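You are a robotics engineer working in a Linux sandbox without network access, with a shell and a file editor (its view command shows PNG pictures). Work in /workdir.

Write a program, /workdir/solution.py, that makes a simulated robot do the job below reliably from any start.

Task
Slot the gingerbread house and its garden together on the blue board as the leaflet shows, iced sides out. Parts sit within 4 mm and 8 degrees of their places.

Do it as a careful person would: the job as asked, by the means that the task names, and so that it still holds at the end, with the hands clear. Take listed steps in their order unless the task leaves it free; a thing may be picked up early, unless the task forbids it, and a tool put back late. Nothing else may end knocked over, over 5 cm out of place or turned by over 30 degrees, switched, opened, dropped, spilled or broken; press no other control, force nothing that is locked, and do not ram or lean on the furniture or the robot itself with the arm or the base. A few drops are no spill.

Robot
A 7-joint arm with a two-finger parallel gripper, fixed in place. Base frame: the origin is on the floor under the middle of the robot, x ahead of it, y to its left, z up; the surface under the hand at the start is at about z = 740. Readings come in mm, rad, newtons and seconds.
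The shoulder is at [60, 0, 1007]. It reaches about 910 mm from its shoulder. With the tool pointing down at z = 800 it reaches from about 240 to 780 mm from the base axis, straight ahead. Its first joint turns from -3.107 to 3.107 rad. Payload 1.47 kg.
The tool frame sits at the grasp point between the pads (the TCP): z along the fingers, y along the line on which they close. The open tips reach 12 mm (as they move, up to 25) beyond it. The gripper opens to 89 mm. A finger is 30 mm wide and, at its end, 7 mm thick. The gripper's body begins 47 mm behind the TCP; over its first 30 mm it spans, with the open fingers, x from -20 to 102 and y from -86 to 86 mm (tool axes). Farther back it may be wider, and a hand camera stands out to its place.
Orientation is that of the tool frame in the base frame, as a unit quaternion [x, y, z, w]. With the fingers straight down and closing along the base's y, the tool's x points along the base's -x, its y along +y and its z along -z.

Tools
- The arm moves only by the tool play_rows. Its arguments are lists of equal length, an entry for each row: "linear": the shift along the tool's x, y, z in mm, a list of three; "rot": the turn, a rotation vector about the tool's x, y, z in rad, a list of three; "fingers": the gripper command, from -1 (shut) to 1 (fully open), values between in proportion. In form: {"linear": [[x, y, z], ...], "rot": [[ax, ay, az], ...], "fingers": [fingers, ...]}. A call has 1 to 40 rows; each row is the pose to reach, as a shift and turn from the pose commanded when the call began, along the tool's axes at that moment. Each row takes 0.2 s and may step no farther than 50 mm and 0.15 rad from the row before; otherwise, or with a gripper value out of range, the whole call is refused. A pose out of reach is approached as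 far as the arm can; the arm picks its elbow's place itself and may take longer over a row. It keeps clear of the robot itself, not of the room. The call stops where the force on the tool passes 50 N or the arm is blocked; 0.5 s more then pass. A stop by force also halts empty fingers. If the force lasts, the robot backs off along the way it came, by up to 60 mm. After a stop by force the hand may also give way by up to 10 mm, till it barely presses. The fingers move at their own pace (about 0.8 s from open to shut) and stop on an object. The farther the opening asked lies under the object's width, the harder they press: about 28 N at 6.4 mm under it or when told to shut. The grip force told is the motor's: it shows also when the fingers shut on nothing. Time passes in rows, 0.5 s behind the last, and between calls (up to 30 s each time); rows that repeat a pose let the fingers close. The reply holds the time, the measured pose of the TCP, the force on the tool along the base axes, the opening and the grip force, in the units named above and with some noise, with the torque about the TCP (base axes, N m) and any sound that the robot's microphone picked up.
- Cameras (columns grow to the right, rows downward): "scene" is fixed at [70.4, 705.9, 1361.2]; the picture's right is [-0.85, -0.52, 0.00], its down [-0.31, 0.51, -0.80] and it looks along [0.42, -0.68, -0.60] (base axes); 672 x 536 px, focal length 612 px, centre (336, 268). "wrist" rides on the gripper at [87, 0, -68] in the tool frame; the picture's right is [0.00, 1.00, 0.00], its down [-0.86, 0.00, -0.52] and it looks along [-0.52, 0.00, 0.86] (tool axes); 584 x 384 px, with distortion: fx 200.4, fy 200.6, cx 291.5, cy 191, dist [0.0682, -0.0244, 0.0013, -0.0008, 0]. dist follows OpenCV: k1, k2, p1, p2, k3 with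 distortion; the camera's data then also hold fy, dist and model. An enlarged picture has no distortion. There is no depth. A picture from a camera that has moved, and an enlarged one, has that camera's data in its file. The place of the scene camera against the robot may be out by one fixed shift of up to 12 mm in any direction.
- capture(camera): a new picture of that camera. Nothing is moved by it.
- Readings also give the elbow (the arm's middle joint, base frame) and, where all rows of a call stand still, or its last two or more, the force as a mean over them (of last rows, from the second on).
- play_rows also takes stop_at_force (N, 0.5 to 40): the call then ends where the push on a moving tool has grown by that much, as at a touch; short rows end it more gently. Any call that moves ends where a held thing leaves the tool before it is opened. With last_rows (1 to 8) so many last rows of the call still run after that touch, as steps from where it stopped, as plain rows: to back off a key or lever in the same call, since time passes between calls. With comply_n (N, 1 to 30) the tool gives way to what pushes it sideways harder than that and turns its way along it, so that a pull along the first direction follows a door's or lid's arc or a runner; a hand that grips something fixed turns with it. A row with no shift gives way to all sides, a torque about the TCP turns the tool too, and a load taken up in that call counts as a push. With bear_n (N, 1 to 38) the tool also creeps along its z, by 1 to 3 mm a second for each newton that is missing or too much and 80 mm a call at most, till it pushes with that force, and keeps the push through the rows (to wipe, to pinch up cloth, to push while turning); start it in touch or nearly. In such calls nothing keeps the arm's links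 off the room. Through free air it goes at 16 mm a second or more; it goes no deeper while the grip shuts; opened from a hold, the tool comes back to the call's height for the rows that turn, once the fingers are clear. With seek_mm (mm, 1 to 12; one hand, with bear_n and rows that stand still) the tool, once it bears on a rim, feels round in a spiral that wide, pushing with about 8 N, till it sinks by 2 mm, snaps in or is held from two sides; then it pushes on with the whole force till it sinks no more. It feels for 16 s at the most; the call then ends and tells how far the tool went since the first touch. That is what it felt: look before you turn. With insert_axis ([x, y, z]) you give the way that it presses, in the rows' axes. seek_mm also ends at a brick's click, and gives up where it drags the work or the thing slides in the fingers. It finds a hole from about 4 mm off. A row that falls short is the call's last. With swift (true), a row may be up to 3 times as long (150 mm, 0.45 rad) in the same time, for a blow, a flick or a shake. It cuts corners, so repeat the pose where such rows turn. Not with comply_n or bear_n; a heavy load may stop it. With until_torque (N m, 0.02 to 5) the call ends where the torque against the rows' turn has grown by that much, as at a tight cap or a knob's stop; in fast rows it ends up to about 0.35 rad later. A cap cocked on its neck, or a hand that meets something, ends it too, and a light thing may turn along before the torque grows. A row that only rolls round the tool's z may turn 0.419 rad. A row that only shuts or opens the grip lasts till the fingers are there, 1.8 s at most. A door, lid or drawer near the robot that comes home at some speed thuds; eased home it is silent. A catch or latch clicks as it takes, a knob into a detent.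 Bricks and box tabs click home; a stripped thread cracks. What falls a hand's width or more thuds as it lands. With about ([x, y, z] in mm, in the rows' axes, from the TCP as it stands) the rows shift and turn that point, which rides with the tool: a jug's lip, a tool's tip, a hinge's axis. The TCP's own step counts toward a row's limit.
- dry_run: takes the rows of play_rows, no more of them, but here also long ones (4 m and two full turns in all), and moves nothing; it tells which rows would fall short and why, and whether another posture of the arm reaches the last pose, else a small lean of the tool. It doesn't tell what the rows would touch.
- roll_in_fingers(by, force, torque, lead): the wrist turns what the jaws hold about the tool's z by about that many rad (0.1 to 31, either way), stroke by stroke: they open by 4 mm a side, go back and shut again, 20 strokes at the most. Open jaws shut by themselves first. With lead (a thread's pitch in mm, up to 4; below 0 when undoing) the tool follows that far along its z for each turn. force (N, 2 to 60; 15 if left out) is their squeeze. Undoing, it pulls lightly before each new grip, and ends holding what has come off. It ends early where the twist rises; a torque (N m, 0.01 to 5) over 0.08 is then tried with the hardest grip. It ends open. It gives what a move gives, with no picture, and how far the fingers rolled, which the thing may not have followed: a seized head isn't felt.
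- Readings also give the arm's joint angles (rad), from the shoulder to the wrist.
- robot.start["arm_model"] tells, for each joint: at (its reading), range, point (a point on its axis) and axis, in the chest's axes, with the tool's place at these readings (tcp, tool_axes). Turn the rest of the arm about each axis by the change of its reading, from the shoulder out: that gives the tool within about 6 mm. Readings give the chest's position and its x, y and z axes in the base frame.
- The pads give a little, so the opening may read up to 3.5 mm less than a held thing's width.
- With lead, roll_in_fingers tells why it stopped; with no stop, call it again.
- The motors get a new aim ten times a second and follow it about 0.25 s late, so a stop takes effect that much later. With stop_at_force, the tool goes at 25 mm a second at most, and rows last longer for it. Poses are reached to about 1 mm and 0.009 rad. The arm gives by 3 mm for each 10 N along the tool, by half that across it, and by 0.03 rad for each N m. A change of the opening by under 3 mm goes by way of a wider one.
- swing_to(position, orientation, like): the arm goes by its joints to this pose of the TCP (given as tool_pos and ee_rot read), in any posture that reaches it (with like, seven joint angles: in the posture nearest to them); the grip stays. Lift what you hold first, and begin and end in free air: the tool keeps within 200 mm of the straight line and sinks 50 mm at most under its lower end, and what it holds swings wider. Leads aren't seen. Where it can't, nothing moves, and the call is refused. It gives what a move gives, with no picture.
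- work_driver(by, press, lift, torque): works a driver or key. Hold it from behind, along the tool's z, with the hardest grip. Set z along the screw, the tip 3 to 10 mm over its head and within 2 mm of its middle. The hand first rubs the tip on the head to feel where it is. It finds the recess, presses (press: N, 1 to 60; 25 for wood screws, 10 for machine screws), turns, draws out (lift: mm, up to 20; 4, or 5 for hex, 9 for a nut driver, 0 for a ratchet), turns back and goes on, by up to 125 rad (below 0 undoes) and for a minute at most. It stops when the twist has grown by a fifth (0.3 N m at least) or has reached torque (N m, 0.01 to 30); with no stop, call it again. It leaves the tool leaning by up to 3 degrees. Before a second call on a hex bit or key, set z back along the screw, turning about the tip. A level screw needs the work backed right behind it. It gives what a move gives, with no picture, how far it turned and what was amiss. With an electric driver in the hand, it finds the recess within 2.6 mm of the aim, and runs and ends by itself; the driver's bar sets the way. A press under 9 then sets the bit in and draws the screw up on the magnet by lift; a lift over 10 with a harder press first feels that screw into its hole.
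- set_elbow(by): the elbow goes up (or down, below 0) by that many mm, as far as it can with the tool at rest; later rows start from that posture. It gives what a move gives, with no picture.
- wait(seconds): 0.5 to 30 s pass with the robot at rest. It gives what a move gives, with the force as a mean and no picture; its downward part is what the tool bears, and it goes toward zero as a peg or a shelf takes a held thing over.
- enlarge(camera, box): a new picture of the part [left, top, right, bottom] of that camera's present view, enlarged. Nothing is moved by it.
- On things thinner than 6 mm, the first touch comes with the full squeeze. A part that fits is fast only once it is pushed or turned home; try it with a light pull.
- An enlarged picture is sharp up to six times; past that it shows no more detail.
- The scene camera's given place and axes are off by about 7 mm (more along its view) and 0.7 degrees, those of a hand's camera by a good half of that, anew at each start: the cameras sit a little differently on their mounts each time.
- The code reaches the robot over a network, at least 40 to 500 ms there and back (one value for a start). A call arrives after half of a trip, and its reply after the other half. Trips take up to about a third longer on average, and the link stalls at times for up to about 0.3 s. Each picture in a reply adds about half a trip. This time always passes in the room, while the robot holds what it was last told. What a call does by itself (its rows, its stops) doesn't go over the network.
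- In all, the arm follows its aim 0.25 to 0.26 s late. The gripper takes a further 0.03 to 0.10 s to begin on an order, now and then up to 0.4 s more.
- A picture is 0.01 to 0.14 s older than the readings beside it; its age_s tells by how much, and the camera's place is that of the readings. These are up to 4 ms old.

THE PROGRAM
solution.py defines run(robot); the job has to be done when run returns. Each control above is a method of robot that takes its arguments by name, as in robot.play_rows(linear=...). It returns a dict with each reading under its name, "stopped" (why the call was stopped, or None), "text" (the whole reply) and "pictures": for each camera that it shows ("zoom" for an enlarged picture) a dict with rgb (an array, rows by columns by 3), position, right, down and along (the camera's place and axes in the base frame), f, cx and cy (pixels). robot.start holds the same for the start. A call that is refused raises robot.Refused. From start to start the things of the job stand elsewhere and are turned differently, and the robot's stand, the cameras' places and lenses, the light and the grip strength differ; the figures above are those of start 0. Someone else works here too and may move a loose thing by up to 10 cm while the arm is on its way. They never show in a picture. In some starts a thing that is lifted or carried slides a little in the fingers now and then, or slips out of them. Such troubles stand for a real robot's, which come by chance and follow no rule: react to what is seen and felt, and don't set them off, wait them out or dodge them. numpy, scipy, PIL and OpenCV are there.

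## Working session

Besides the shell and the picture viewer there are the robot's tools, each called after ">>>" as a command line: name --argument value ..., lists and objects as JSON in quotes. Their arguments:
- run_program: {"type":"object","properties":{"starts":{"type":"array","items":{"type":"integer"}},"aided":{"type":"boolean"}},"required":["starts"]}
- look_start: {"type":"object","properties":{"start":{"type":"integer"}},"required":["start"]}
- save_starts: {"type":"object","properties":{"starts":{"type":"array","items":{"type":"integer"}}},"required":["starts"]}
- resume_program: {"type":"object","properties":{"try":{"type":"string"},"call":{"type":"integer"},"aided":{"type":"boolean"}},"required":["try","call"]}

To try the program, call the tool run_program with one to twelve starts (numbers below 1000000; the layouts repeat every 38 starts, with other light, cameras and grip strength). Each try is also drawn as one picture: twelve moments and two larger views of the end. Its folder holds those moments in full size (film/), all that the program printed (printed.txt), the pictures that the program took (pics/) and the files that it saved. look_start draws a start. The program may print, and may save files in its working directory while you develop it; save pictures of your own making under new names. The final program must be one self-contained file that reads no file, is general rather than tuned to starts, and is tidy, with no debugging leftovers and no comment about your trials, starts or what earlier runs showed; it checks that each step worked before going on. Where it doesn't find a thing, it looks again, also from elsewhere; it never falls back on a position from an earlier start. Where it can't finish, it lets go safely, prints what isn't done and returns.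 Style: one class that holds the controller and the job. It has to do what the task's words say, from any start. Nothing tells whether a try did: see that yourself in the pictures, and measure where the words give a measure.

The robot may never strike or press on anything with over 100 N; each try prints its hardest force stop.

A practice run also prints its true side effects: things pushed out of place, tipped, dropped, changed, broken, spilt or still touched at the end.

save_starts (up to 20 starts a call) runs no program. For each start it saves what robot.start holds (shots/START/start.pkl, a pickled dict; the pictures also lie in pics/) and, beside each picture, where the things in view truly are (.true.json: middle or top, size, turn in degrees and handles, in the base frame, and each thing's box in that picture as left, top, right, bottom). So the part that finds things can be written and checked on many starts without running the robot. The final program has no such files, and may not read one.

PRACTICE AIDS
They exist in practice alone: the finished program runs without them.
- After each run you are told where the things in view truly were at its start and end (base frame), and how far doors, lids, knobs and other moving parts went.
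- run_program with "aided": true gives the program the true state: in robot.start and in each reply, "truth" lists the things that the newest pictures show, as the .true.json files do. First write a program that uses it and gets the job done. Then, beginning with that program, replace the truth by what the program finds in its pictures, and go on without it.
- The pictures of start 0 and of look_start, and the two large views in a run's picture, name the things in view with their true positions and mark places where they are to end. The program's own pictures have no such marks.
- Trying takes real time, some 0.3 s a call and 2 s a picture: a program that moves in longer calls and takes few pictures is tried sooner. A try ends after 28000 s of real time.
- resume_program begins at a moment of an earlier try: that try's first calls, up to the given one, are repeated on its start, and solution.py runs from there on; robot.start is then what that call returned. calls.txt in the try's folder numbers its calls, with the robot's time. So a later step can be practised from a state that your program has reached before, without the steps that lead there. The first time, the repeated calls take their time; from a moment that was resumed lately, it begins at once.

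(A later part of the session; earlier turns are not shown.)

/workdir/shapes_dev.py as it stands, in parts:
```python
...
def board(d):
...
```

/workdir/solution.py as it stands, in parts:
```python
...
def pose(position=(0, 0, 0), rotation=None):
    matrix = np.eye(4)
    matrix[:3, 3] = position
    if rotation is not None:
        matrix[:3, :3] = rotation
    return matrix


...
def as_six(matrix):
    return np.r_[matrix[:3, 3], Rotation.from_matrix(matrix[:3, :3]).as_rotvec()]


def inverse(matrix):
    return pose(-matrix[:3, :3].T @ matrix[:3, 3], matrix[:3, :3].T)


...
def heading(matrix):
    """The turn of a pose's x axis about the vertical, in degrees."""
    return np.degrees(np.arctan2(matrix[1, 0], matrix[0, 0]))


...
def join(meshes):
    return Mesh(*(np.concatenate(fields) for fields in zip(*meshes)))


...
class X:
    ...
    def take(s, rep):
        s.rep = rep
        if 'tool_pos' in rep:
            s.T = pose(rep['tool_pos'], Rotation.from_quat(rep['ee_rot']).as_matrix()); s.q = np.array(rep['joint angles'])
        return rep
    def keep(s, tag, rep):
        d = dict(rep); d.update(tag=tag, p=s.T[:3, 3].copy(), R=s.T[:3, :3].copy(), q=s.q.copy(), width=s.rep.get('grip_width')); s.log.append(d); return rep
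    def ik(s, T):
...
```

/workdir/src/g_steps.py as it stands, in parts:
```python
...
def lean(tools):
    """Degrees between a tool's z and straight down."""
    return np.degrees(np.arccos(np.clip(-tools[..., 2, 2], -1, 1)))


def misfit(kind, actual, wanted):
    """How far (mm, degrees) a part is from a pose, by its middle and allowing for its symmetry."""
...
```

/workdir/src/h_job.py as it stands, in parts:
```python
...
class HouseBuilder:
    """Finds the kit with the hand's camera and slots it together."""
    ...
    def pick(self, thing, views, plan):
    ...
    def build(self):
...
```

```bash
cd /workdir; cat src/e_vision.py src/f_find.py
```

```text
# ---------------------------------------------------------------- pictures

# For each colour: log(red / green), log(blue / green) and log(brightness), all taken against the table.
PALETTE = np.array([(0, 0, 0), (-0.33, 0.19, 0), (0, 0, 0.3), (0.14, -0.25, -0.1), (0.42, -0.45, -0.5),
                    (-0.44, -0.42, -0.5), (0.75, 0.08, -0.5), (0, 0, -1.2)], np.float32)
CHANNEL_WEIGHTS = np.array([1, 1, 0.35], np.float32)


def make_thing(kind, place, mesh=None, base=None):
    """Something on the table; base is the rack or board that it stands in."""
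    return SimpleNamespace(kind=kind, pose=place, mesh=mesh or MESHES[kind], base=base, support=0.0, latest=0.0)


def extent(thing, margin):
    """The corners of a box round a thing."""
    box = [thing.mesh.edges.min(axis=(0, 1)) - margin, thing.mesh.edges.max(axis=(0, 1)) + margin]
    return apply(thing.pose, box_corners(np.array([box])))


def world_mesh(things):
    return [moved(thing.mesh, thing.pose) for thing in things]


def camera_pose(picture):
    axes = np.array([picture["right"], picture["down"], picture["along"]]).T
    return pose(picture["position"], Rotation.from_matrix(axes).as_matrix())


def make_view(picture, mount, hand):
    """A picture with its camera. The mount's pose corrects the camera's given place; the hand is a mesh."""
    logs = np.log(picture["rgb"].astype(np.float32) + 10)
    image = np.dstack([logs[..., 0] - logs[..., 1], logs[..., 2] - logs[..., 1], logs.mean(axis=2)])
    lit = image[image[..., 2] > np.percentile(image[..., 2], 90) - 1][::7]
    for spread in (0.16, 0.08):
        grey = lit[np.linalg.norm(lit[:, :2], axis=1) < spread]
        cast_off = np.median(grey, axis=0) if len(grey) > 50 else 0
        image, lit = image - cast_off, lit - cast_off
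    return SimpleNamespace(image=image, given=camera_pose(picture), mount=mount, hand=hand, focal=picture["f"],
                           centre=np.array([picture["cx"], picture["cy"]]) - 0.5, size=np.array(image.shape[1::-1]))


def camera(view):
    return view.given @ view.mount.pose


def project(view, points):
    """Pixels and depths of points."""
    local = apply(inverse(camera(view)), points)
    return view.centre + view.focal * local[..., :2] / np.maximum(local[..., 2:], 1.0), local[..., 2]


def rays_through(view, pixels):
    """The camera's place, and rays of unit depth."""
    place = camera(view)
    return place[:3, 3], np.c_[(pixels - view.centre) / view.focal, np.ones(len(pixels))] @ place[:3, :3].T


def on_level(view, pixels, z):
    origin, rays = rays_through(view, np.atleast_2d(pixels))
    return origin + rays * (z - origin[2]) / np.minimum(rays[:, 2:], -1e-6)


def in_picture(view, pixels, margin=0):
    return ((pixels >= margin) & (pixels <= view.size - 1 - margin)).all(axis=-1)


def colour_map(view):
    """The nearest colour of the palette for each pixel; white counts as table."""
    smooth = cv2.GaussianBlur(view.image, (0, 0), 0.8)
    strengths = np.array([1, 0.8, 1, 0.9, 0.9, 0.8, 0.6], np.float32)[:, None]
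    labels = np.linalg.norm(smooth[..., None, :2] - PALETTE[:BLACK, :2] * strengths, axis=-1).argmin(axis=-1)
    return np.where((labels == TABLE) & (smooth[..., 2] < -0.8), BLACK, labels)


def shadow_map(view, meshes):
    """The pixels inside the convex outlines of meshes."""
    mask = np.zeros(view.image.shape[:2], np.uint8)
    for mesh in meshes:
        pixels, depth = project(view, mesh.edges.reshape(-1, 3))
        if (depth > 10).sum() > 2:
            cv2.fillConvexPoly(mask, cv2.convexHull(pixels[depth > 10].round().astype(np.int32)), 1)
    return cv2.dilate(mask, np.ones((5, 5), np.uint8)) > 0


def blobs(view, colours, known, z):
    """Patches of some colours outside the known meshes, as (spot, area in square mm) on the level z."""
    mask = np.isin(colour_map(view), colours) & ~shadow_map(view, known)
    mask = cv2.morphologyEx(mask.astype(np.uint8), cv2.MORPH_CLOSE, np.ones((5, 5), np.uint8))
    _, _, stats, middles = cv2.connectedComponentsWithStats(mask)
    spots = on_level(view, middles[1:], z)
    return list(zip(spots, stats[1:, cv2.CC_STAT_AREA] * (project(view, spots)[1] / view.focal) ** 2))


def pixel_grid(view, mesh, count):
    """About so many pixels, spread evenly over the box round a mesh, and their spacing."""
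    corners = project(view, mesh.edges.reshape(-1, 3))[0]
    low, high = corners.min(axis=0), corners.max(axis=0)
    step = max(1.0, np.sqrt(np.prod(high - low) / count))
    return np.mgrid[low[0]:high[0]:step, low[1]:high[1]:step].reshape(2, -1).T, step


def match(view, mesh, rest, spot, radius):
    """The likeliest poses of a mesh near a spot, judged by colour: its rest pose, turned about the vertical."""
    gains = np.full((8, 8), -1.0, np.float32)       # by expected and by seen colour
    gains[np.arange(8), np.arange(8)] = gains[WHITE, TABLE] = 1
    gains[BISCUIT, [WOOD, RED, TABLE]], gains[WOOD, BISCUIT], gains[:, BLACK] = (0.3, 0.3, -0.6), -0.2, 0
    labels = np.pad(colour_map(view), 1, constant_values=BLACK)
    middle, depth = project(view, spot)
    offsets = np.mgrid[-1:1:21j, -1:1:21j].reshape(2, -1).T * radius * view.focal / depth
    scores, poses = [], []
    for yaw in range(0, 360, 8):
        guess = moved(mesh, shift(*spot) @ turn("z", yaw) @ rest)
        pixels, step = pixel_grid(view, guess, 900)
        colours = cast(guess, *rays_through(view, pixels))[1]
        pixels, colours = pixels[colours != TABLE], colours[colours != TABLE]
        columns, rows = np.clip(pixels + offsets[:, None] + 1.5, 0, view.size + 1).astype(int).transpose(2, 0, 1)
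        score = gains[colours, labels[rows, columns]].sum(axis=1) * step ** 2
        scores.append(score.max())
        poses.append(shift(*on_level(view, middle + offsets[score.argmax()], spot[2])[0]) @ turn("z", yaw) @ rest)
    scores = np.array(scores)
    peaks = np.all([scores >= np.roll(scores, k) for k in range(-3, 4)], axis=0) & (scores > 0.6 * scores.max())
    return [poses[k] for k in np.argsort(-scores) if peaks[k]][:4]


# ---------------------------------------------------------------- fitting solids to the edges in pictures

def outline(view, mesh, scene):
    """Points on the edges of a mesh that show in a view of the scene, with the colours that meet there."""
    origin = camera(view)[:3, 3]
    facing = ((mesh.edges[:, :1] - origin) * mesh.flanks).sum(axis=2) < 0
    sharp = (mesh.flanks[:, 0] * mesh.flanks[:, 1]).sum(axis=1) < 0.6
    edges = mesh.edges[(facing[:, 0] != facing[:, 1]) | (facing.all(axis=1) & sharp)]
    ends, depth = project(view, edges)
    lengths = np.linalg.norm(ends[:, 1] - ends[:, 0], axis=1) * (depth > 15).all(axis=1)
    spacing = np.clip(np.minimum(lengths, 400).sum() / 700, 4, 20)
    counts = np.minimum(np.diff(np.r_[0, np.floor(np.cumsum(lengths) / spacing)]), 150).astype(int)
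    edge = np.repeat(np.arange(len(edges)), counts)
    along = (np.arange(len(edge)) - np.repeat(np.cumsum(counts) - counts, counts) + 0.5) / counts[edge]
    points = edges[edge, 0] + along[:, None] * (edges[edge, 1] - edges[edge, 0])
    pixels, depth = project(view, points)
    inside = in_picture(view, pixels, 4)
    points, pixels, depth = points[inside], pixels[inside], depth[inside]
    normals = unit(ends[edge[inside], 1] - ends[edge[inside], 0])[:, ::-1] * (-1, 1)
    hits = cast(scene, *rays_through(view, np.concatenate([pixels + k * normals for k in (0, -1.5, 1.5)])))
    (reach, _, _), (_, before, after), (_, face, next_face) = (np.split(field, 3) for field in hits)
    shows = ((reach > depth - 0.7) & (before != BLACK) & (after != BLACK)
             & ((before != after) | ((face * next_face).sum(axis=1) < 0.6)))
    return SimpleNamespace(points=points[shows], pixels=pixels[shows], depth=depth[shows], normals=normals[shows],
                           change=unit((PALETTE[after] - PALETTE[before]) * CHANNEL_WEIGHTS)[shows])


def seek_edges(view, line, reach):
    """For each point of an outline: the offset (pixels) of the best fitting edge within reach, and its strength."""
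    steps = np.arange(-reach - 3, reach + 4)
    profiles = 0
    for aside in (-1.5, 0, 1.5):
        grid = (line.pixels + aside * line.normals[:, ::-1] * (1, -1))[:, None] + steps[:, None] * line.normals[:, None]
        profiles += cv2.remap(view.image, grid.astype(np.float32), None, cv2.INTER_LINEAR,
                              borderMode=cv2.BORDER_REPLICATE) / 3
    slopes = gaussian_filter1d(profiles, 1.0, axis=1, order=1, mode="nearest") * CHANNEL_WEIGHTS
    response = np.where(line.change.any(axis=1)[:, None], (slopes * line.change[:, None]).sum(axis=2),
                        np.abs(slopes[..., 2]))
    left, middle, right = response[:, 2:-4], response[:, 3:-3], response[:, 4:-2]
    peaks = np.where((middle >= left) & (middle >= right), middle, 0)
    best = np.arange(len(peaks)), (peaks * np.exp(-0.6 * (steps[3:-3] / reach) ** 2)).argmax(axis=1)
    bend = np.minimum(left[best] - 2 * middle[best] + right[best], -1e-9)
    return steps[3:-3][best[1]] + np.clip(0.5 * (left[best] - right[best]) / bend, -1, 1), peaks[best]


def edge_equations(view, thing, scene, free, doubt):
    """How the misses (pixels) along a thing's outline change with the poses of the free things and mounts."""
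    line = outline(view, moved(thing.mesh, thing.pose), scene)
    if len(line.points) < 4:
        return None
    reach = int(np.clip(doubt * view.focal / np.median(line.depth), 3, 60))
    offsets, strength = seek_edges(view, line, reach)
    gradient = np.c_[line.normals * view.focal, ((view.centre - line.pixels) * line.normals).sum(axis=1)]
    gradient = gradient @ camera(view)[:3, :3].T / line.depth[:, None]
    jacobian = np.zeros((len(offsets), len(free), 6))
    for k, play in enumerate(free):
        if play.body is thing or play.body is view.mount:
            frame, sign = (thing.pose @ play.axes, 1) if play.body is thing else (camera(view), -1)
            jacobian[:, k] = sign * np.c_[gradient @ frame[:3, :3],
                                          np.cross(line.points - frame[:3, 3], gradient) @ frame[:3, :3]]
    telling = line.change.any(axis=1)
    weights = np.clip(strength / 0.02, 0, 1) * (strength > 0.006) * np.where(telling, 1, 0.3)
    return SimpleNamespace(view=view, thing=thing, jacobian=jacobian.reshape(len(offsets), -1), offsets=offsets,
                           weights=weights, telling=telling, reach=reach)


def loose(body, spread, frame=None):
    """A thing or mount that may be off by the spread (mm, degrees) along and about a frame's axes, else the base's."""
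    frame = shift(*body.pose[:3, 3]) if frame is None else frame
    return SimpleNamespace(body=body, axes=inverse(body.pose) @ frame, start=frame,
                           stiffness=1 / np.r_[spread[:3], np.radians(spread[3:])] ** 2)


def fit(views, free, others, doubt):
    """Moves loose things and camera mounts until the things' outlines lie on the edges in the views.

    The other things only hide them, and doubt (mm) tells how far off an edge may lie at first. Each loose thing gets
    its support: the share of its outline that the pictures bear out, in all views and in the latest one.
    """
    things = [play.body for play in free if hasattr(play.body, "mesh")]
    fixed = world_mesh(other for other in others if all(other is not thing for thing in things))
    stiffness = np.concatenate([play.stiffness for play in free])
    for doubt in [*np.geomspace(doubt, 1.0, 2 + int(np.log2(doubt) * 1.3)), 0.7]:
        meshes = fixed + world_mesh(things)
        scenes = [join(meshes + [view.hand]) for view in views]
        sets = [edge_equations(view, thing, scene, free, doubt) for view, scene in zip(views, scenes) for thing in things]
        sets = [equations for equations in sets if equations]
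        if not sets:
            break
        jacobian, offsets, weights = (np.concatenate([getattr(equations, name) for equations in sets])
                                      for name in ("jacobian", "offsets", "weights"))
        reaches = np.concatenate([np.full(len(equations.offsets), equations.reach) for equations in sets])
        strayed = np.concatenate([as_six(inverse(play.start) @ play.body.pose @ play.axes) for play in free])
        change = np.zeros(len(strayed))
        for k in range(8):
            scale = np.maximum(0.7, reaches / 3 * 0.8 ** k)
            trust = jacobian.T * (0.3 * weights / (scale ** 2 + (jacobian @ change - offsets) ** 2))
            change = np.linalg.solve(trust @ jacobian + np.diag(stiffness), trust @ offsets - stiffness * strayed)
        for play, step in zip(free, change.reshape(-1, 6)):
            play.body.pose = play.body.pose @ play.axes @ nudge(step) @ inverse(play.axes)

    def support(chosen):
        hits = [((np.abs(equations.jacobian @ change - equations.offsets) < 0.5 + equations.reach / 3)
                 * equations.weights)[equations.telling] for equations in chosen]
        return sum(hit.sum() for hit in hits) / max(sum(map(len, hits)), 15)

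    for thing in things:
        own = [equations for equations in sets if equations.thing is thing]
        thing.support, thing.latest = support(own), support([each for each in own if each.view is views[-1]])


# ---------------------------------------------------------------- finding things

ON_TABLE = (30, 30, 3, 0.5, 0.5, 20)        # how far a thing that lies flat may be off its guessed pose
ANYHOW = (10, 10, 10, 15, 15, 15)
REACH = 980                                 # nothing farther from the robot counts


def is_part(thing):
    return thing.kind not in ("board", *SLOTS)


def grouped(base, riders):
    """One thing made of a base and what stands on it."""
    return make_thing(base.kind, base.pose, join([base.mesh] + [moved(rider.mesh, inverse(base.pose) @ rider.pose)
                                                                for rider in riders]))


def rack_parts(rack):
    return [make_thing(kind, rack.pose @ shift(x, y), base=rack) for kind, x, y, _ in SLOTS.get(rack.kind, ())]


def unexplained(views, colours, known, z):
    """Patches of some colours that no known thing accounts for, as (view, spot, area)."""
    meshes = world_mesh(thing for thing in known if is_part(thing) or thing.mesh.colours[0] in colours)
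    return [(view, spot, area) for view in views for spot, area in blobs(view, colours, meshes, z)
            if spot[0] > 100 and np.hypot(*spot[:2]) < REACH]


def find_solid(views, thing, rests, known, table):
    """Looks for a thing in one of its rest poses on the table, and moves it there. Tells whether it was found."""
    colours = [BLUE] if BLUE in thing.mesh.colours else [WOOD, BISCUIT, GREEN, RED]
    best = None
    for rest in rests:
        corners = apply(rest, thing.mesh.edges[:, 0])
        lift, size = table - corners[:, 2].min(), np.ptp(corners[:, :2], axis=0)
        middle = shift(*-(corners.min(axis=0) + corners.max(axis=0))[:2] / 2) @ rest
        patches = [(abs(np.log(area / size.prod())), view, spot)
                   for view, spot, area in unexplained(views, colours, known, lift) if area > 0.3 * size.prod()]
        tried = []
        for _, view, spot in sorted(patches, key=lambda patch: patch[0])[:8]:
            if sum(np.linalg.norm(spot - other) < 0.3 * size.max() for other in tried) > 1:
                continue
            tried.append(spot)
            for guess in match(view, thing.mesh, middle, spot, 0.3 * size.max()):
                trial = make_thing(thing.kind, guess, thing.mesh)
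                fit(views, [loose(trial, ON_TABLE)], known, 0.06 * size.max() + 4)
                if best is None or trial.support > best.support:
                    best = trial
            if best and best.support > 0.7:
                break
    if best is None or best.support < 0.45:
        return False
    thing.pose, thing.support = best.pose, best.support
    return True


def sample(view, image, points):
    """An image's values where points (n, m, 3) show in a view."""
    return cv2.remap(image, project(view, points)[0].astype(np.float32), None, cv2.INTER_LINEAR)


def find_lollipop(views, spot, known, table):
    """The lollipop whose ball is near a spot, or None."""
    centres = np.mgrid[-24:25:2, -24:25:2, 0:25:3].reshape(3, 25, -1).transpose(1, 2, 0)
    centres = centres + (*spot[:2], table + BALL_RADIUS)
    redness = -0.002 * centres[..., 2]
    for view in views:
        red = (colour_map(view) == RED) & ~shadow_map(view, world_mesh(filter(is_part, known)))
        blur = 0.6 * BALL_RADIUS * view.focal / max(project(view, spot)[1], 50)
        redness += sample(view, cv2.GaussianBlur(red.astype(np.float32), (0, 0), blur), centres)
    ball = centres.reshape(-1, 3)[redness.argmax()]
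    guesses = np.array([shift(*ball) @ turn("z", yaw) @ turn("x", tilt)
                        for yaw in range(0, 360, 4) for tilt in range(57, 114, 8)])
    ridge = 0
    for view in views:
        whiteness = cv2.GaussianBlur(view.image[..., 2] - 1.5 * np.linalg.norm(view.image[..., :2], axis=2), (0, 0), 1)
        sticks = ball - guesses[:, None, :3, 2] * np.arange(14, STICK_LENGTH - 2, 2)[:, None]
        aside = 4.5 * unit(np.cross(guesses[:, :3, 2], ball - camera(view)[:3, 3]))[:, None]
        middle, left, right = (sample(view, whiteness, sticks + k * aside) for k in (0, -1, 1))
        ridge += np.clip(middle - np.maximum(left, right), -0.05, 0.25).mean(axis=1)
    trials = []
    for _ in range(3):
        trials.append(make_thing("lollipop", guesses[ridge.argmax()]))
        ridge[guesses[:, :3, 2] @ trials[-1].pose[:3, 2] > 0.9] = -1
        fit(views, [loose(trials[-1], ANYHOW)], known, 4)
    best = max(trials, key=lambda trial: trial.support)
    return best if best.support > 0.45 else None


def icing_share(view, thing, others):
    """How much of the face that a plate turns to a view is white, and how many square mm of that face show."""
    mesh = moved(thing.mesh, thing.pose)
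    pixels, step = pixel_grid(view, mesh, 9000)
    origin, rays = rays_through(view, pixels)
    depth, _, normals = cast(mesh, origin, rays)
    nearest = cast(join(world_mesh(other for other in others if other is not thing) + [view.hand]), origin, rays)[0]
    face = (np.abs(normals @ thing.pose[:3, 1]) > 0.99) & (depth < nearest) & in_picture(view, pixels)
    if not face.any():
        return 0.0, 0.0
    grain = step * np.median(depth[face]) / view.focal
    face = binary_erosion(face.reshape(len(np.unique(pixels[:, 0])), -1), iterations=int(1.5 / grain) + 1).ravel()
    seen = view.image[tuple(pixels[face].round().astype(int).T[::-1])]
    return (seen[:, 0] < 0.2).sum() / max(len(seen), 1), len(seen) * grain ** 2


def nearest_approach(first, second):
    """For pairs of rays (origin, directions): the points where they pass closest, and the gaps there."""
    (a, u), (b, v) = first, second
    across = np.cross(u, v)
    square = (across ** 2).sum(axis=1, keepdims=True) + 1e-12
    p = a + u * (np.cross(b - a, v) * across).sum(axis=1, keepdims=True) / square
    q = b + v * (np.cross(b - a, u) * across).sum(axis=1, keepdims=True) / square
    return (p + q) / 2, np.linalg.norm(p - q, axis=1)


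def find_leaflet(views, table):
    """The leaflet on its stand as a slab, from printed marks that two views share; None if there are too few."""
    sift = cv2.SIFT_create(contrastThreshold=0.02)
    marks = [sift.detectAndCompute(cv2.normalize(view.image[..., 2], None, 0, 255, cv2.NORM_MINMAX, cv2.CV_8U), None)
             for view in views]
    points = np.zeros((0, 3))
    for i, k in combinations(range(len(views)), 2):
        pairs = [(marks[i][0][best.queryIdx].pt, marks[k][0][best.trainIdx].pt)
                 for best, second in cv2.BFMatcher().knnMatch(marks[i][1], marks[k][1], k=2)
                 if best.distance < 0.85 * second.distance]
        pairs = np.array(pairs).reshape(-1, 2, 2)
        found, gaps = nearest_approach(rays_through(views[i], pairs[:, 0]), rays_through(views[k], pairs[:, 1]))
        points = np.r_[points, found[(gaps < 12) & (np.abs(found[:, 2] - table - 165) < 150)]]
    if len(points) < 12:
        return None
    corners = points[np.random.default_rng(0).integers(len(points), size=(2000, 3))]
    normals = unit(np.cross(corners[:, 1] - corners[:, 0], corners[:, 2] - corners[:, 0]))
    near = np.abs(((points - corners[:, :1]) * normals[:, None]).sum(axis=2)) < 7
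    points = points[near[(near.sum(axis=1) * (np.abs(np.abs(normals[:, 2]) - 0.45) < 0.35)).argmax()]]
    if len(points) < 12:
        return None
    normal = np.linalg.svd(points - points.mean(axis=0))[2][2]
    normal *= np.sign(normal[2])
    across = unit(np.cross((0, 0, 1), normal))
    up = np.cross(normal, across)
    foot = points.mean(axis=0) - up * (points[:, 2].mean() - table) / up[2]
    left, right = np.percentile((points - foot) @ across, (3, 97)) + (-50, 50)
    return make_thing("leaflet", pose(foot, np.c_[across, up, normal]),
                      block((left + right) / 2, 160, right - left, 330, -10, 2, WHITE))
```

```bash
cd /workdir; cat src/g_steps.py; cat devlib.py; cat mont.py; cat t5.py
```

```text
# ---------------------------------------------------------------- the leaflet's steps, and how to hold each part

STEPS = [
    ("wall", shift(-70, 22) @ turn("z", -90)),
    ("wall", shift(10, 22) @ turn("z", 90)),
    ("gable", shift(-30, -18)),
    ("gable", shift(-30, 62) @ turn("z", 180)),
    ("door", shift(-30, -26.5)),
    ("ridge", shift(-30, 22, 80) @ turn("z", 90)),
    ("roof", shift(-30 - PEG[0], 22, PEG[1]) @ turn("y", -SLOPE)),
    ("roof", shift(-30 + PEG[0], 22, PEG[1]) @ turn("y", SLOPE)),
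    ("short tree", shift(86, 35)),
    ("tall tree", shift(86, 35) @ turn("z", 90)),
    ("lollipop", shift(-66, -68, STICK_LENGTH)),
    ("lollipop", shift(6, -68, STICK_LENGTH)),
    ("fence", shift(76, -66)),
]

# width, opening: between the pads, holding it and clear of it. tips: height of the fingertips on the part.
# entry: height over its place at which it first meets something. push: the most that it is pushed with.
# symmetry: the turn that leaves it the same. mate: what it slots into, apart from the board.
Handling = namedtuple("Handling", "width opening tips entry push symmetry mate")
HANDLING = {
    "wall": Handling(7, 21, 40, 12, 10, 360, None),
    "gable": Handling(7, 21, 60, 68, 10, 360, "wall"),
    "door": Handling(30, 38, 18.5, 12, 6, 360, "gable"),
    "ridge": Handling(7, 21, 27, 20, 10, 180, "gable"),
    "roof": Handling(21, 33, 10.5, 13.5, 5, 180, "gable"),
    "short tree": Handling(7, 21, 25, 12, 10, 180, None),
    "tall tree": Handling(7, 21, 64, 60, 8, 180, "short tree"),
    "lollipop": Handling(2 * BALL_RADIUS, 33, 0, 16, 4, 15, None),
    "fence": Handling(7, 21, 16, 12, 10, 360, None),
}

# Where a plate is guided as it goes in: from what height, over what length, and with how much play.
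GUIDES = {"wall": (0, 10, 1), "gable": (35, 33, 2), "ridge": (6, 11, 1.8), "short tree": (0, 10, 1),
          "tall tree": (31, 27, 1.8), "fence": (0, 10, 1)}


def pinch(tilt, pad_x, pad_z=25.0):
    """The tool pointing down, tilted about its closing line (camera up), with a point of its pads at the origin."""
    return turn("y", tilt) @ DOWN @ shift(-pad_x, 0, -pad_z)


def grasps(thing):
    """The ways to grip a part as it stands: the tool's pose, the part's pose in the tool, the opening, the lift."""
    handling, at, found = HANDLING[thing.kind], thing.pose, []

    def add(tool, cost, seat=at, width=handling.width, opening=handling.opening, twin_cost=0.0):
        lift = 60 * (seat[:3, 2] if seat[2, 2] > 0.7 else UP)
        for each, extra in ((tool, 0.0), (tool @ turn("z", 180), twin_cost)):
            found.append(SimpleNamespace(tool=each, grip=inverse(each) @ seat, width=width, opening=opening,
                                         lift=lift, cost=cost + extra))

    if thing.kind == "lollipop":
        ball = shift(*at[:3, 3]) @ turn("z", np.degrees(np.arctan2(at[1, 2], at[0, 2])))
        seat = ball @ turn("y", np.degrees(np.arccos(min(at[2, 2], 1))))
        for skew, tilt in product(range(-180, 180, 30) if at[2, 2] > 0.7 else (0, -12, 12, -25, 25), range(-48, 57, 8)):
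            add(ball @ turn("z", skew) @ pinch(tilt, -9.7 * np.sign(tilt), 18.7 - 2 * (tilt == 0)),
                abs(skew) / 25 * (at[2, 2] <= 0.7), seat)
        # Where the ball lies against something: by the stick, or with one finger higher than the other.
        for along, tilt in product((24, 31, 38), (0, -12, 12, -24, 24)):
            stick = pose(apply(seat, (0, 0, -along)), ball[:3, :3])
            add(stick @ pinch(tilt, -10 * np.sign(tilt), 21.5 + abs(tilt) / 12), 4, seat, width=5, opening=12)
        for skew, roll in product((0, -12, 12, -25, 25), (-14, 14)):
            add(ball @ turn("z", skew) @ turn("x", roll) @ pinch(0, 0, 21.6), 6 + abs(skew) / 25, seat, opening=29)
    elif thing.kind == "roof":
        for yaw, (tilt, pad_x, rise) in product(range(0, 360, 15), ((0, 0, 0), (12, -8, 1.5), (24, -11.5, 1.7), (35, -12.5, 2))):
            add(at @ turn("z", yaw) @ shift(z=handling.tips + rise) @ pinch(tilt, pad_x), tilt / 30)
    elif thing.kind == "door":
        for tilt, rise in ((17, 0), (24, 2)):
            add(at @ shift(0, 3.5, handling.tips + rise) @ turn("z", 90) @ pinch(-tilt, -16), rise / 4, twin_cost=1.0)
    else:
        # A plate beyond the arm's upright reach is tipped toward it, within the play of its rails.
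        for tip, tilt, rise in product((0, -4, 4, -8, 8, -11, 11, -13, 13), (0, -10, 10, -20, 20, -30, 30),
                                       (0, 5, 10) if thing.kind == "wall" else (0,)):
            seat = at @ shift(z=5) @ turn("x", tip) @ shift(z=-5)
            add(seat @ shift(-0.2 * tilt, 0, handling.tips + rise + 0.27 * abs(tilt)) @ pinch(tilt, 0),
                abs(tilt) / 40 + rise / 10 + abs(tip) / 3, seat,
                opening=handling.opening + 2 * thing.mesh.edges[..., 2].max() * np.sin(np.radians(abs(tip))))
    return found


def seats(kind):
    """The poses, against its place, in which a part can be let go, each with a cost.

    Beyond the arm's upright reach a plate goes in tipped, as deep as the play lets it, and slides home by itself.
    """
    found = [(np.eye(4), 0.0)]
    if kind in GUIDES:
        start, length, play = GUIDES[kind]
        for tip in (-3, 3, -5, 5, -7, 7, -9, 9):
            depth = min(length, 0.9 * play / np.tan(np.radians(abs(tip))))
            pivot = start + depth / 2
            found.append((shift(z=pivot + length - depth) @ turn("x", tip) @ shift(z=-pivot), abs(tip)))
    return [(seat @ turn("z", yaw), cost) for seat, cost in found for yaw in range(0, 360, HANDLING[kind].symmetry)]


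def entry_offsets(kind, seat):
    """From a part's seat to its entry, and on to where it hovers; the door hovers clear of the gable."""
    entry = HANDLING[kind].entry
    return [seat[:3, :3] @ stop for stop in ((0, 0, entry + 3), (0, -6 * (kind == "door"), entry + 14))]


def lean(tools):
    """Degrees between a tool's z and straight down."""
    return np.degrees(np.arccos(np.clip(-tools[..., 2, 2], -1, 1)))


def misfit(kind, actual, wanted):
    """How far (mm, degrees) a part is from a pose, by its middle and allowing for its symmetry."""
    middle = shift(*np.mean([MESHES[kind].edges.min(axis=(0, 1)), MESHES[kind].edges.max(axis=(0, 1))], axis=0))
    if kind == "lollipop":
        return (gap_between(actual @ middle, wanted @ middle)[0],
                np.degrees(np.arccos(min(actual[:3, 2] @ wanted[:3, 2], 1))))
    return min((gap_between(actual @ middle, wanted @ turn("z", yaw) @ middle)
                for yaw in range(0, 360, HANDLING[kind].symmetry)), key=lambda gap: gap[1])


def mate_drift(mate, place, goal):
    """How far a placed part is to the side of its place, up where it meets a part that goes to the goal."""
    actual = min((mate.pose @ turn("z", yaw) for yaw in range(0, 360, HANDLING[mate.kind].symmetry)),
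                 key=lambda each: gap_between(each, place)[1])
    meeting = (apply(inverse(place), goal[:3, 3])[0], 0, 0.9 * mate.mesh.edges[..., 2].max())
    return np.clip(apply(actual, meeting) - apply(place, meeting), -2, 2) * (1, 1, 0)
import glob, pickle, time, sys
exec(''.join(open(f).read() for f in sorted(glob.glob('/workdir/src/[a-f]_*.py'))))
from mont import mont
np.set_printoptions(precision=2, suppress=True, linewidth=200)
CAM = pose([86.6, 0, -68.4], np.array([[0, 1, 0], [-0.8553, 0, -0.518], [-0.518, 0, 0.8553]]).T)
def load_views(run, mount):
    out = {}; log = pickle.load(open(f'/workdir/runs/{run}/log.pkl', 'rb'))
    for d in log:
        if 'zoom' in d['pictures']:
            v = make_view(d['pictures']['zoom'], mount, moved(hand_mesh(d['width'] or 89), pose(d['p'], d['R']))); v.rgb = d['pictures']['zoom']['rgb']; v.truth = d.get('truth'); out[d['tag']] = v
    return out
def draw(v, things, s=2, others=()):
    im = cv2.resize(v.rgb[:, :, ::-1], None, fx=s, fy=s, interpolation=cv2.INTER_CUBIC)
    scene = join(world_mesh(list(things) + list(others)) + [v.hand])
    for t in things:
        l = outline(v, moved(t.mesh, t.pose), scene)
        for p, c in zip(l.pixels, l.change):
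            cv2.circle(im, tuple(((p + .5) * s - .5).round().astype(int)), 1, (0, 255, 255) if c.any() else (255, 0, 255), -1)
    return im
def show(T): return f'{T[:3,3]} yaw {heading(T):.2f} tilt {np.degrees(np.arccos(min(1,T[2,2]))):.1f}'
import sys, pickle, cv2, numpy as np
def mont(ims, cols, out, scale=1.0, labels=None):
    H=max(i.shape[0] for i in ims);W=max(i.shape[1] for i in ims)
    rows=(len(ims)+cols-1)//cols
    sh=np.zeros((H*rows,W*cols,3),np.uint8)
    for j,im in enumerate(ims):
        im=im.copy()
        if labels: cv2.putText(im,str(labels[j]),(5,20),0,0.6,(0,255,255),2)
        sh[j//cols*H:j//cols*H+im.shape[0],j%cols*W:j%cols*W+im.shape[1]]=im
    if scale!=1: sh=cv2.resize(sh,None,fx=scale,fy=scale,interpolation=cv2.INTER_AREA if scale<1 else cv2.INTER_CUBIC)
    cv2.imwrite(out,sh,[cv2.IMWRITE_JPEG_QUALITY,92])
def pic(d): return list(d['pictures'].values())[0]
if __name__=='__main__':
    log=pickle.load(open(sys.argv[1]+'/log.pkl','rb'))
    cols=int(sys.argv[2]); scale=float(sys.argv[3]); tags=sys.argv[4:]
    sel=[d for d in log if d.get('pictures') and (not tags or d['tag'] in tags)]
    mont([pic(d)['rgb'][:,:,::-1] for d in sel],cols,'v/a.jpg',scale,[d['tag'] for d in sel])
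import glob, pickle, time, sys, json
exec(''.join(open(f).read() for f in sorted(glob.glob('/workdir/src/[a-h]_*.py'))))
np.set_printoptions(precision=1, suppress=True, linewidth=200)
NAMES={'house board':'board','gingerbread side wall':'wall','gingerbread gable':'gable','gingerbread roof panel':'roof','striped lollipop':'lollipop','chimney ridge':'ridge','biscuit door':'door','gingerbread fence':'fence','short tree half':'short tree','tall tree half':'tall tree'}
def layout(s):
    T={}
    for f in glob.glob(f'shots/{s}/pics/*.true.json'):
        d=json.load(open(f)); d=d if isinstance(d,list) else d.get('things',d)
        for x in d: T[(x['name'],tuple(x['centre']))]=x
    things=[]
    for x in T.values():
        k=NAMES.get(x['name']); c=x['centre']; R=turn('z',x['yaw'])
        if x['name']=='biscuit rack': k='wall rack' if x['size'][2]<24 else 'garden rack'
        if k is None: continue
        if k=='lollipop': P=shift(*c)@R@turn('x',x['tilt'])@shift(z=22.5)
        else: P=shift(c[0],c[1],{'board':752,'roof':740}.get(k,750))@R
        things.append(make_thing(k,P))
    for rk in SLOTS:
        if not any(t.kind==rk for t in things):
            for kind,x,y,_ in SLOTS[rk][::-1]:
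                c=[t for t in things if t.kind==kind]
                if len(c)==sum(q[0]==kind for q in SLOTS[rk]):
                    t=max(c,key=lambda t:t.pose[:3,3]@t.pose[:3,1]); things.append(make_thing(rk,t.pose@shift(-x,-y))); break
    racks=[t for t in things if t.kind in SLOTS]
    things=[t for t in things if t.kind in ('board','roof','lollipop',*SLOTS)]+[p for r in racks for p in rack_parts(r)]
    return things
if __name__=='__main__':
  for s in map(int,sys.argv[1:]):
    start=pickle.load(open(f'shots/{s}/start.pkl','rb'))
    B=HouseBuilder(SimpleNamespace(start=start)); B.things=layout(s); B.board=[t for t in B.things if t.kind=='board'][0]
    B.ground=[p for t in B.things for p in apply(t.pose,t.mesh.edges[:,0])[:,:2].tolist()]
    out=[]; done=[]; t0=time.time()
    for kind,place in STEPS:
        c=[t for t in B.things if t.kind==kind and not any(t is d for d in done)]
        if not c: out.append(kind[:4]+':?'); continue
        P=B.board.pose@place; th=c[0]
        t1=time.time(); p=B.plan_step(th,place); tag=''
        if not p and kind in('roof','lollipop'):
            p=B.plan_stopover(th,place); tag='STOP%s'%(p.goal[:2,3].round() if p else '')
        if kind in ('lollipop','gable') or not p: out.append(kind[:4]+tag+(':%.1f(%d,%d)'%(p.cost,lean(p.pick.hover),lean(p.put.hover)) if p else ':NONE%s%s'%(th.pose[:3,3].round(),th.pose[:3,2]))+'%.0fs'%(time.time()-t1))
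        th.pose=P; done.append(th)
    print(s,B.board.pose[:2,3],round(heading(B.board.pose)),' '.join(out),'%.0fs'%(time.time()-t0),flush=True)
```

View /workdir/start0/pics/000_scene.png

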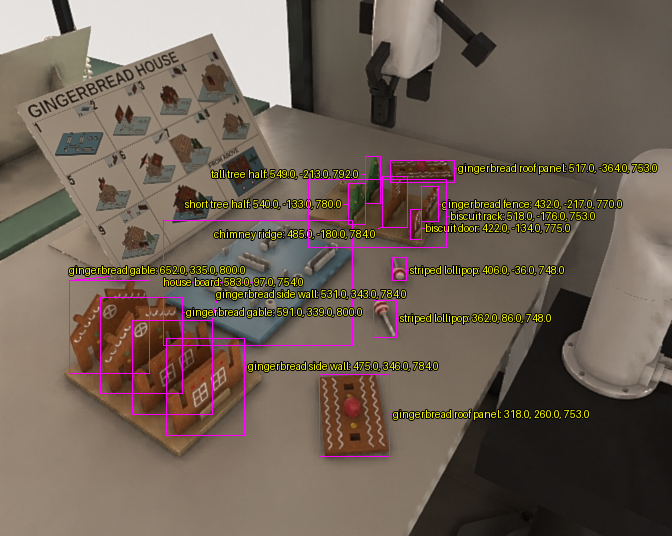

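```bash
cd /workdir; cat > src/z_dev.py <<'EOF'


# ================================================================ dev only
import pickle, time, traceback, functools
np.set_printoptions(precision=2, suppress=True, linewidth=200)
LOG = dict(calls=[], fits=[])
NAMES = {'house board': 'board', 'gingerbread side wall': 'wall', 'gingerbread gable': 'gable', 'gingerbread roof panel': 'roof',
         'striped lollipop': 'lollipop', 'chimney ridge': 'ridge', 'biscuit door': 'door', 'gingerbread fence': 'fence',
         'short tree half': 'short tree', 'tall tree half': 'tall tree'}
STATE = SimpleNamespace(time=0.0, n=0, truth=None, rgb=None, builder=None, depth=0)
def say(*a):
    print(f'[{STATE.n:3d} {STATE.time:5.0f}s]' + ' ' * STATE.depth, *a, flush=True)
class Spy:
    def __init__(self, robot):
        self.r, self.start, self.Refused = robot, robot.start, robot.Refused
    def __getattr__(self, name):
        def call(**kw):
            reply = getattr(self.r, name)(**kw)
            STATE.n += 1; STATE.time = reply.get('time', STATE.time)
            if reply.get('truth'): STATE.truth = reply['truth']
            LOG['calls'].append(dict(n=STATE.n, name=name, kw=kw, reply={k: v for k, v in reply.items() if k != 'pictures'}))
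            if reply.get('stopped'): say('   ', name, 'STOPPED:', reply['stopped'], '|', reply['tool_pos'], reply['ft_force'], reply['grip_width'])
            for line in reply['text'].split('\n'):
                if any(w in line.lower() for w in ('sound', 'heard', 'thud', 'click', 'microphone', 'slid', 'slip')): say('    TEXT', line[:200])
            return reply
        return call
def six(T):
    s = as_six(T); return f'{s[:3]} {np.degrees(s[3:])}'
_make_view = make_view
def make_view(picture, mount, hand):
    v = _make_view(picture, mount, hand)
    v.n = STATE.n
    LOG.setdefault('views', {})[v.n] = dict(picture={k: (cv2.imencode('.png', x)[1] if k == 'rgb' else x) for k, x in picture.items()},
                                          width=STATE.builder.reply['grip_width'], tool=STATE.builder.tool, truth=STATE.truth, hand=hand)
    return v
_fit = fit
def fit(views, free, others, doubt):
    before = [p.body.pose.copy() for p in free]
    _fit(views, free, others, doubt)
    if sys._getframe(1).f_code.co_name in ('find_solid', 'find_lollipop'): return
    LOG['fits'].append(dict(n=STATE.n, views=[v.n for v in views], mount=views[0].mount.pose.copy(),
        free=[(getattr(p.body, 'kind', 'mount'), b, p.body.pose.copy()) for p, b in zip(free, before)],
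        others=[(t.kind, t.pose.copy()) for t in others if t.kind != 'leaflet' and all(t is not p.body for p in free)]))
    for p, b in zip(free, before):
        t = p.body
        say('    fit', getattr(t, 'kind', 'mount'), 'moved', six(inverse(b) @ t.pose), 'sup %.2f/%.2f' % (getattr(t, 'support', 0), getattr(t, 'latest', 0)), 'at', t.pose[:3, 3])
import sys
def traced(name, after=None):
    f = getattr(HouseBuilder, name)
    @functools.wraps(f)
    def g(self, *a, **k):
        label = ' '.join(str(getattr(x, 'kind', x)) for x in a if hasattr(x, 'kind') or isinstance(x, (int, str)))
        say(name, label); STATE.depth += 1
        try:
            out = f(self, *a, **k)
        except Exception as e:
            say('!!', name, repr(e)); raise
        finally:
            STATE.depth -= 1
        if after: after(self, out, *a)
        return out
    setattr(HouseBuilder, name, g)
exec(open('/workdir/src/trace.txt').read())
def run(robot):
    t0 = time.process_time()
    try:
        builder = HouseBuilder.__new__(HouseBuilder); STATE.builder = builder
        builder.__init__(Spy(robot))
        builder.build()
    except Exception:
        traceback.print_exc(file=sys.stdout)
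    say('cpu', time.process_time() - t0)
    pickle.dump(LOG, open('log.pkl', 'wb'))
EOF
cat > src/trace.txt <<'EOF'
for name in ('get_bearings', 'calibrate', 'do_step', 'inspect', 'pick', 'lay_down', 'slot_in', 'line_up', 'let_go', 'plan_stopover'): traced(name)
traced('find', lambda s, out, *a: say('  found', out and (out.pose[:3, 3], round(heading(out.pose), 1), round(out.support, 2))))
traced('plan_step', lambda s, p, *a: say('  plan', p and (round(p.cost, 1), 'lean', lean(p.pick.hover).round(), lean(p.put.hover).round())))
traced('check', lambda s, out, step, thing: say('  misfit', np.round(misfit(thing.kind, thing.pose, s.board.pose @ STEPS[step][1]), 2)))
_follow = HouseBuilder.follow
def follow(self, poses, step=30.0, **options):
    ok = _follow(self, poses, step, **options)
    if options or len(poses) == 2 and np.allclose(poses[0], poses[1]):
        say('    follow', options, ok, 'err', (self.tool - poses[-1])[:3, 3], 'F', self.reply['ft_force'], 'T', self.reply['torque'], 'w', self.reply['grip_width'], self.reply['gripper_force'])
    return ok
HouseBuilder.follow = follow
_picture = HouseBuilder.picture
def picture(self, points=None):
    v = _picture(self, points)
    say('    pic aim->read', (self.tool - self.aim)[:3, 3], 'aim->cam', (v.tool - self.aim)[:3, 3], np.degrees(as_six(inverse(self.aim) @ v.tool)[3:]), 'w', self.reply['grip_width'], 'f %.0f' % v.focal)
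    return v
HouseBuilder.picture = picture
EOF
cat > build.sh <<'EOF'
#!/bin/bash
cd /workdir
cat src/[a-h]_*.py > solution.py
if [ "$1" = dev ]; then python - <<'PY'
t=open('/workdir/src/z_dev.py').read().replace("exec(open('/workdir/src/trace.txt').read())", open('/workdir/src/trace.txt').read())
open('/workdir/solution.py','a').write(t)
PY
fi
python -c "import solution" && wc -l solution.py
EOF
chmod +x build.sh; ./build.sh dev
```

```text
1453 solution.py
```

>>> run_program --starts '[0]' --aided true

```text
start 0: the program crashed; ended at 222 s after 125 calls; force stops 0; side effects: gh door broken; picture: runs/012_start0/film.png
truly, at the start (base frame, mm): house board middle [583.0, 97.0, 754.0], turned -90.0 degrees; gingerbread side wall middle [475.0, 346.0, 784.0], turned -93.0 degrees; gingerbread gable middle [591.0, 339.0, 800.0], turned -93.0 degrees; gingerbread roof panel middle [318.0, 260.0, 753.0], turned -144.0 degrees; striped lollipop middle [362.0, 86.0, 748.0], turned 49.0 degrees; gingerbread side wall middle [531.0, 343.0, 784.0], turned -93.0 degrees; gingerbread gable middle [652.0, 335.0, 800.0], turned -93.0 degrees; gingerbread roof panel middle [517.0, -364.0, 753.0], turned 126.0 degrees; striped lollipop middle [406.0, -36.0, 748.0], turned -145.0 degrees; chimney ridge middle [485.0, -180.0, 784.0], turned -83.0 degrees; biscuit door middle [422.0, -134.0, 775.0], turned -83.0 degrees; gingerbread fence middle [432.0, -217.0, 770.0], turned -83.0 degrees; short tree half middle [540.0, -133.0, 780.0], turned -83.0 degrees; tall tree half middle [549.0, -213.0, 792.0], turned -83.0 degrees; biscuit rack middle [518.0, -176.0, 753.0], turned -83.0 degrees
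truly, at the end (base frame, mm): house board middle [583.0, 97.0, 754.0], turned -90.0 degrees; gingerbread side wall middle [606.0, 167.0, 786.0], turned -180.0 degrees; gingerbread gable middle [567.0, 127.0, 802.0], turned -90.0 degrees; gingerbread roof panel middle [318.0, 260.0, 753.0], turned -144.0 degrees; striped lollipop middle [362.0, 86.0, 748.0], turned 49.0 degrees; gingerbread side wall middle [606.0, 87.0, 786.0], turned 0.0 degrees; gingerbread gable middle [647.0, 127.0, 802.0], turned 90.0 degrees; gingerbread roof panel middle [517.0, -364.0, 753.0], turned 126.0 degrees; striped lollipop middle [406.0, -36.0, 748.0], turned -145.0 degrees; chimney ridge middle [485.0, -180.0, 784.0], turned -83.0 degrees; biscuit door middle [5500.0, 2950.0, -59975.0], turned -83.0 degrees; gingerbread fence middle [432.0, -217.0, 770.0], turned -83.0 degrees; short tree half middle [540.0, -133.0, 780.0], turned -83.0 degrees; tall tree half middle [549.0, -213.0, 792.0], turned -83.0 degrees; biscuit rack middle [518.0, -176.0, 753.0], turned -83.0 degrees
.51  0.42 -0.17] [0.11 0.05 0.08] w 89.0 f 466
[113   201s]       fit board moved [-0.52 -0.76 -0.41] [0.07 0.1  0.25] sup 0.91/0.91 at [583.2   97.69 752.58]
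[113   201s]       fit gable moved [ 1.58 -0.93 -1.93] [-0.09 -0.41  0.21] sup 0.88/0.88 at [646.93 127.9  750.77]
[113   201s]       fit wall moved [-0.14 -0.27 -0.  ] [ 0.24 -0.05 -0.01] sup 1.00/1.00 at [606.38 167.71 751.48]
[113   201s]       fit wall moved [-0.03 -0.22 -0.  ] [ 0.13 -0.15  0.41] sup 0.95/0.95 at [605.7  87.5 751. ]
[113   201s]    misfit [2.45 0.32]
[113   201s] do_step 4
[113   201s]  inspect door
[116   205s]       pic aim->read [-0.36  0.3  -0.13] aim->cam [ 0.05  0.82 -0.06] [ 0.04 -0.08  0.03] w 89.0 f 700
[116   205s]       fit garden rack moved [-0.39  0.28  0.39] [-0.08 -0.01 -0.19] sup 0.92/0.92 at [ 518.91 -175.73  751.24]
[116   205s]       fit door moved [-0.64  0.94 -1.15] [0.3  0.21 3.42] sup 1.00/1.00 at [ 423.81 -133.65  749.66]
[116   205s]  plan_step door
[116   205s]    plan (np.float64(4.6), 'lean', np.float64(24.0), np.float64(24.0))
[116   205s]  pick door
[118   209s]       follow {} True err [-0.28  0.08  0.07] F [0.2, 0.2, 0.4] T [-0.02, 0.04, -0.01] w 38.2 0.0
[121   212s]       pic aim->read [ 1.02 -0.62  1.23] aim->cam [ 1.57 -0.33  1.57] [ 0.06 -0.07 -0.1 ] w 38.2 f 642
[121   212s]       fit door moved [ 0.09  1.45 -0.14] [ 0.97 -0.2  -1.08] sup 0.97/0.98 at [ 425.25 -133.48  749.53]
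[122   216s]       follow {'stop_at_force': 5} True err [-0.16 -0.68  0.9 ] F [0.4, -0.3, 0.2] T [0.0, 0.02, -0.02] w 38.2 0.0
[123   218s]       TEXT heard: crash
[123   218s]       follow {} True err [-0.16 -0.68  1.  ] F [0.1, 0.0, 0.5] T [-0.02, 0.0, 0.01] w 0.1 22.2
[124   219s]       follow {} True err [-0.16 -0.68  1.  ] F [-0.1, 0.8, -0.2] T [0.03, 0.01, 0.02] w 37.8 0.0
[125   222s]   !! pick Trouble("the fingers didn't shut on the door")
[125   222s]  !! do_step Trouble("the fingers didn't shut on the door")
Stopped: the fingers didn't shut on the door
[125   222s] cpu 14.714994199000001
Traceback (most recent call last):
  File "solution.py", line 1453, in run
    pickle.dump(LOG, open('log.pkl', 'wb'))
    ~~~~~~~~~~~^^^^^^^^^^^^^^^^^^^^^^^^^^^^
_pickle.PicklingError: Can't pickle <class '<run_path>.Mesh'>: import of module '<run_path>' failed
```

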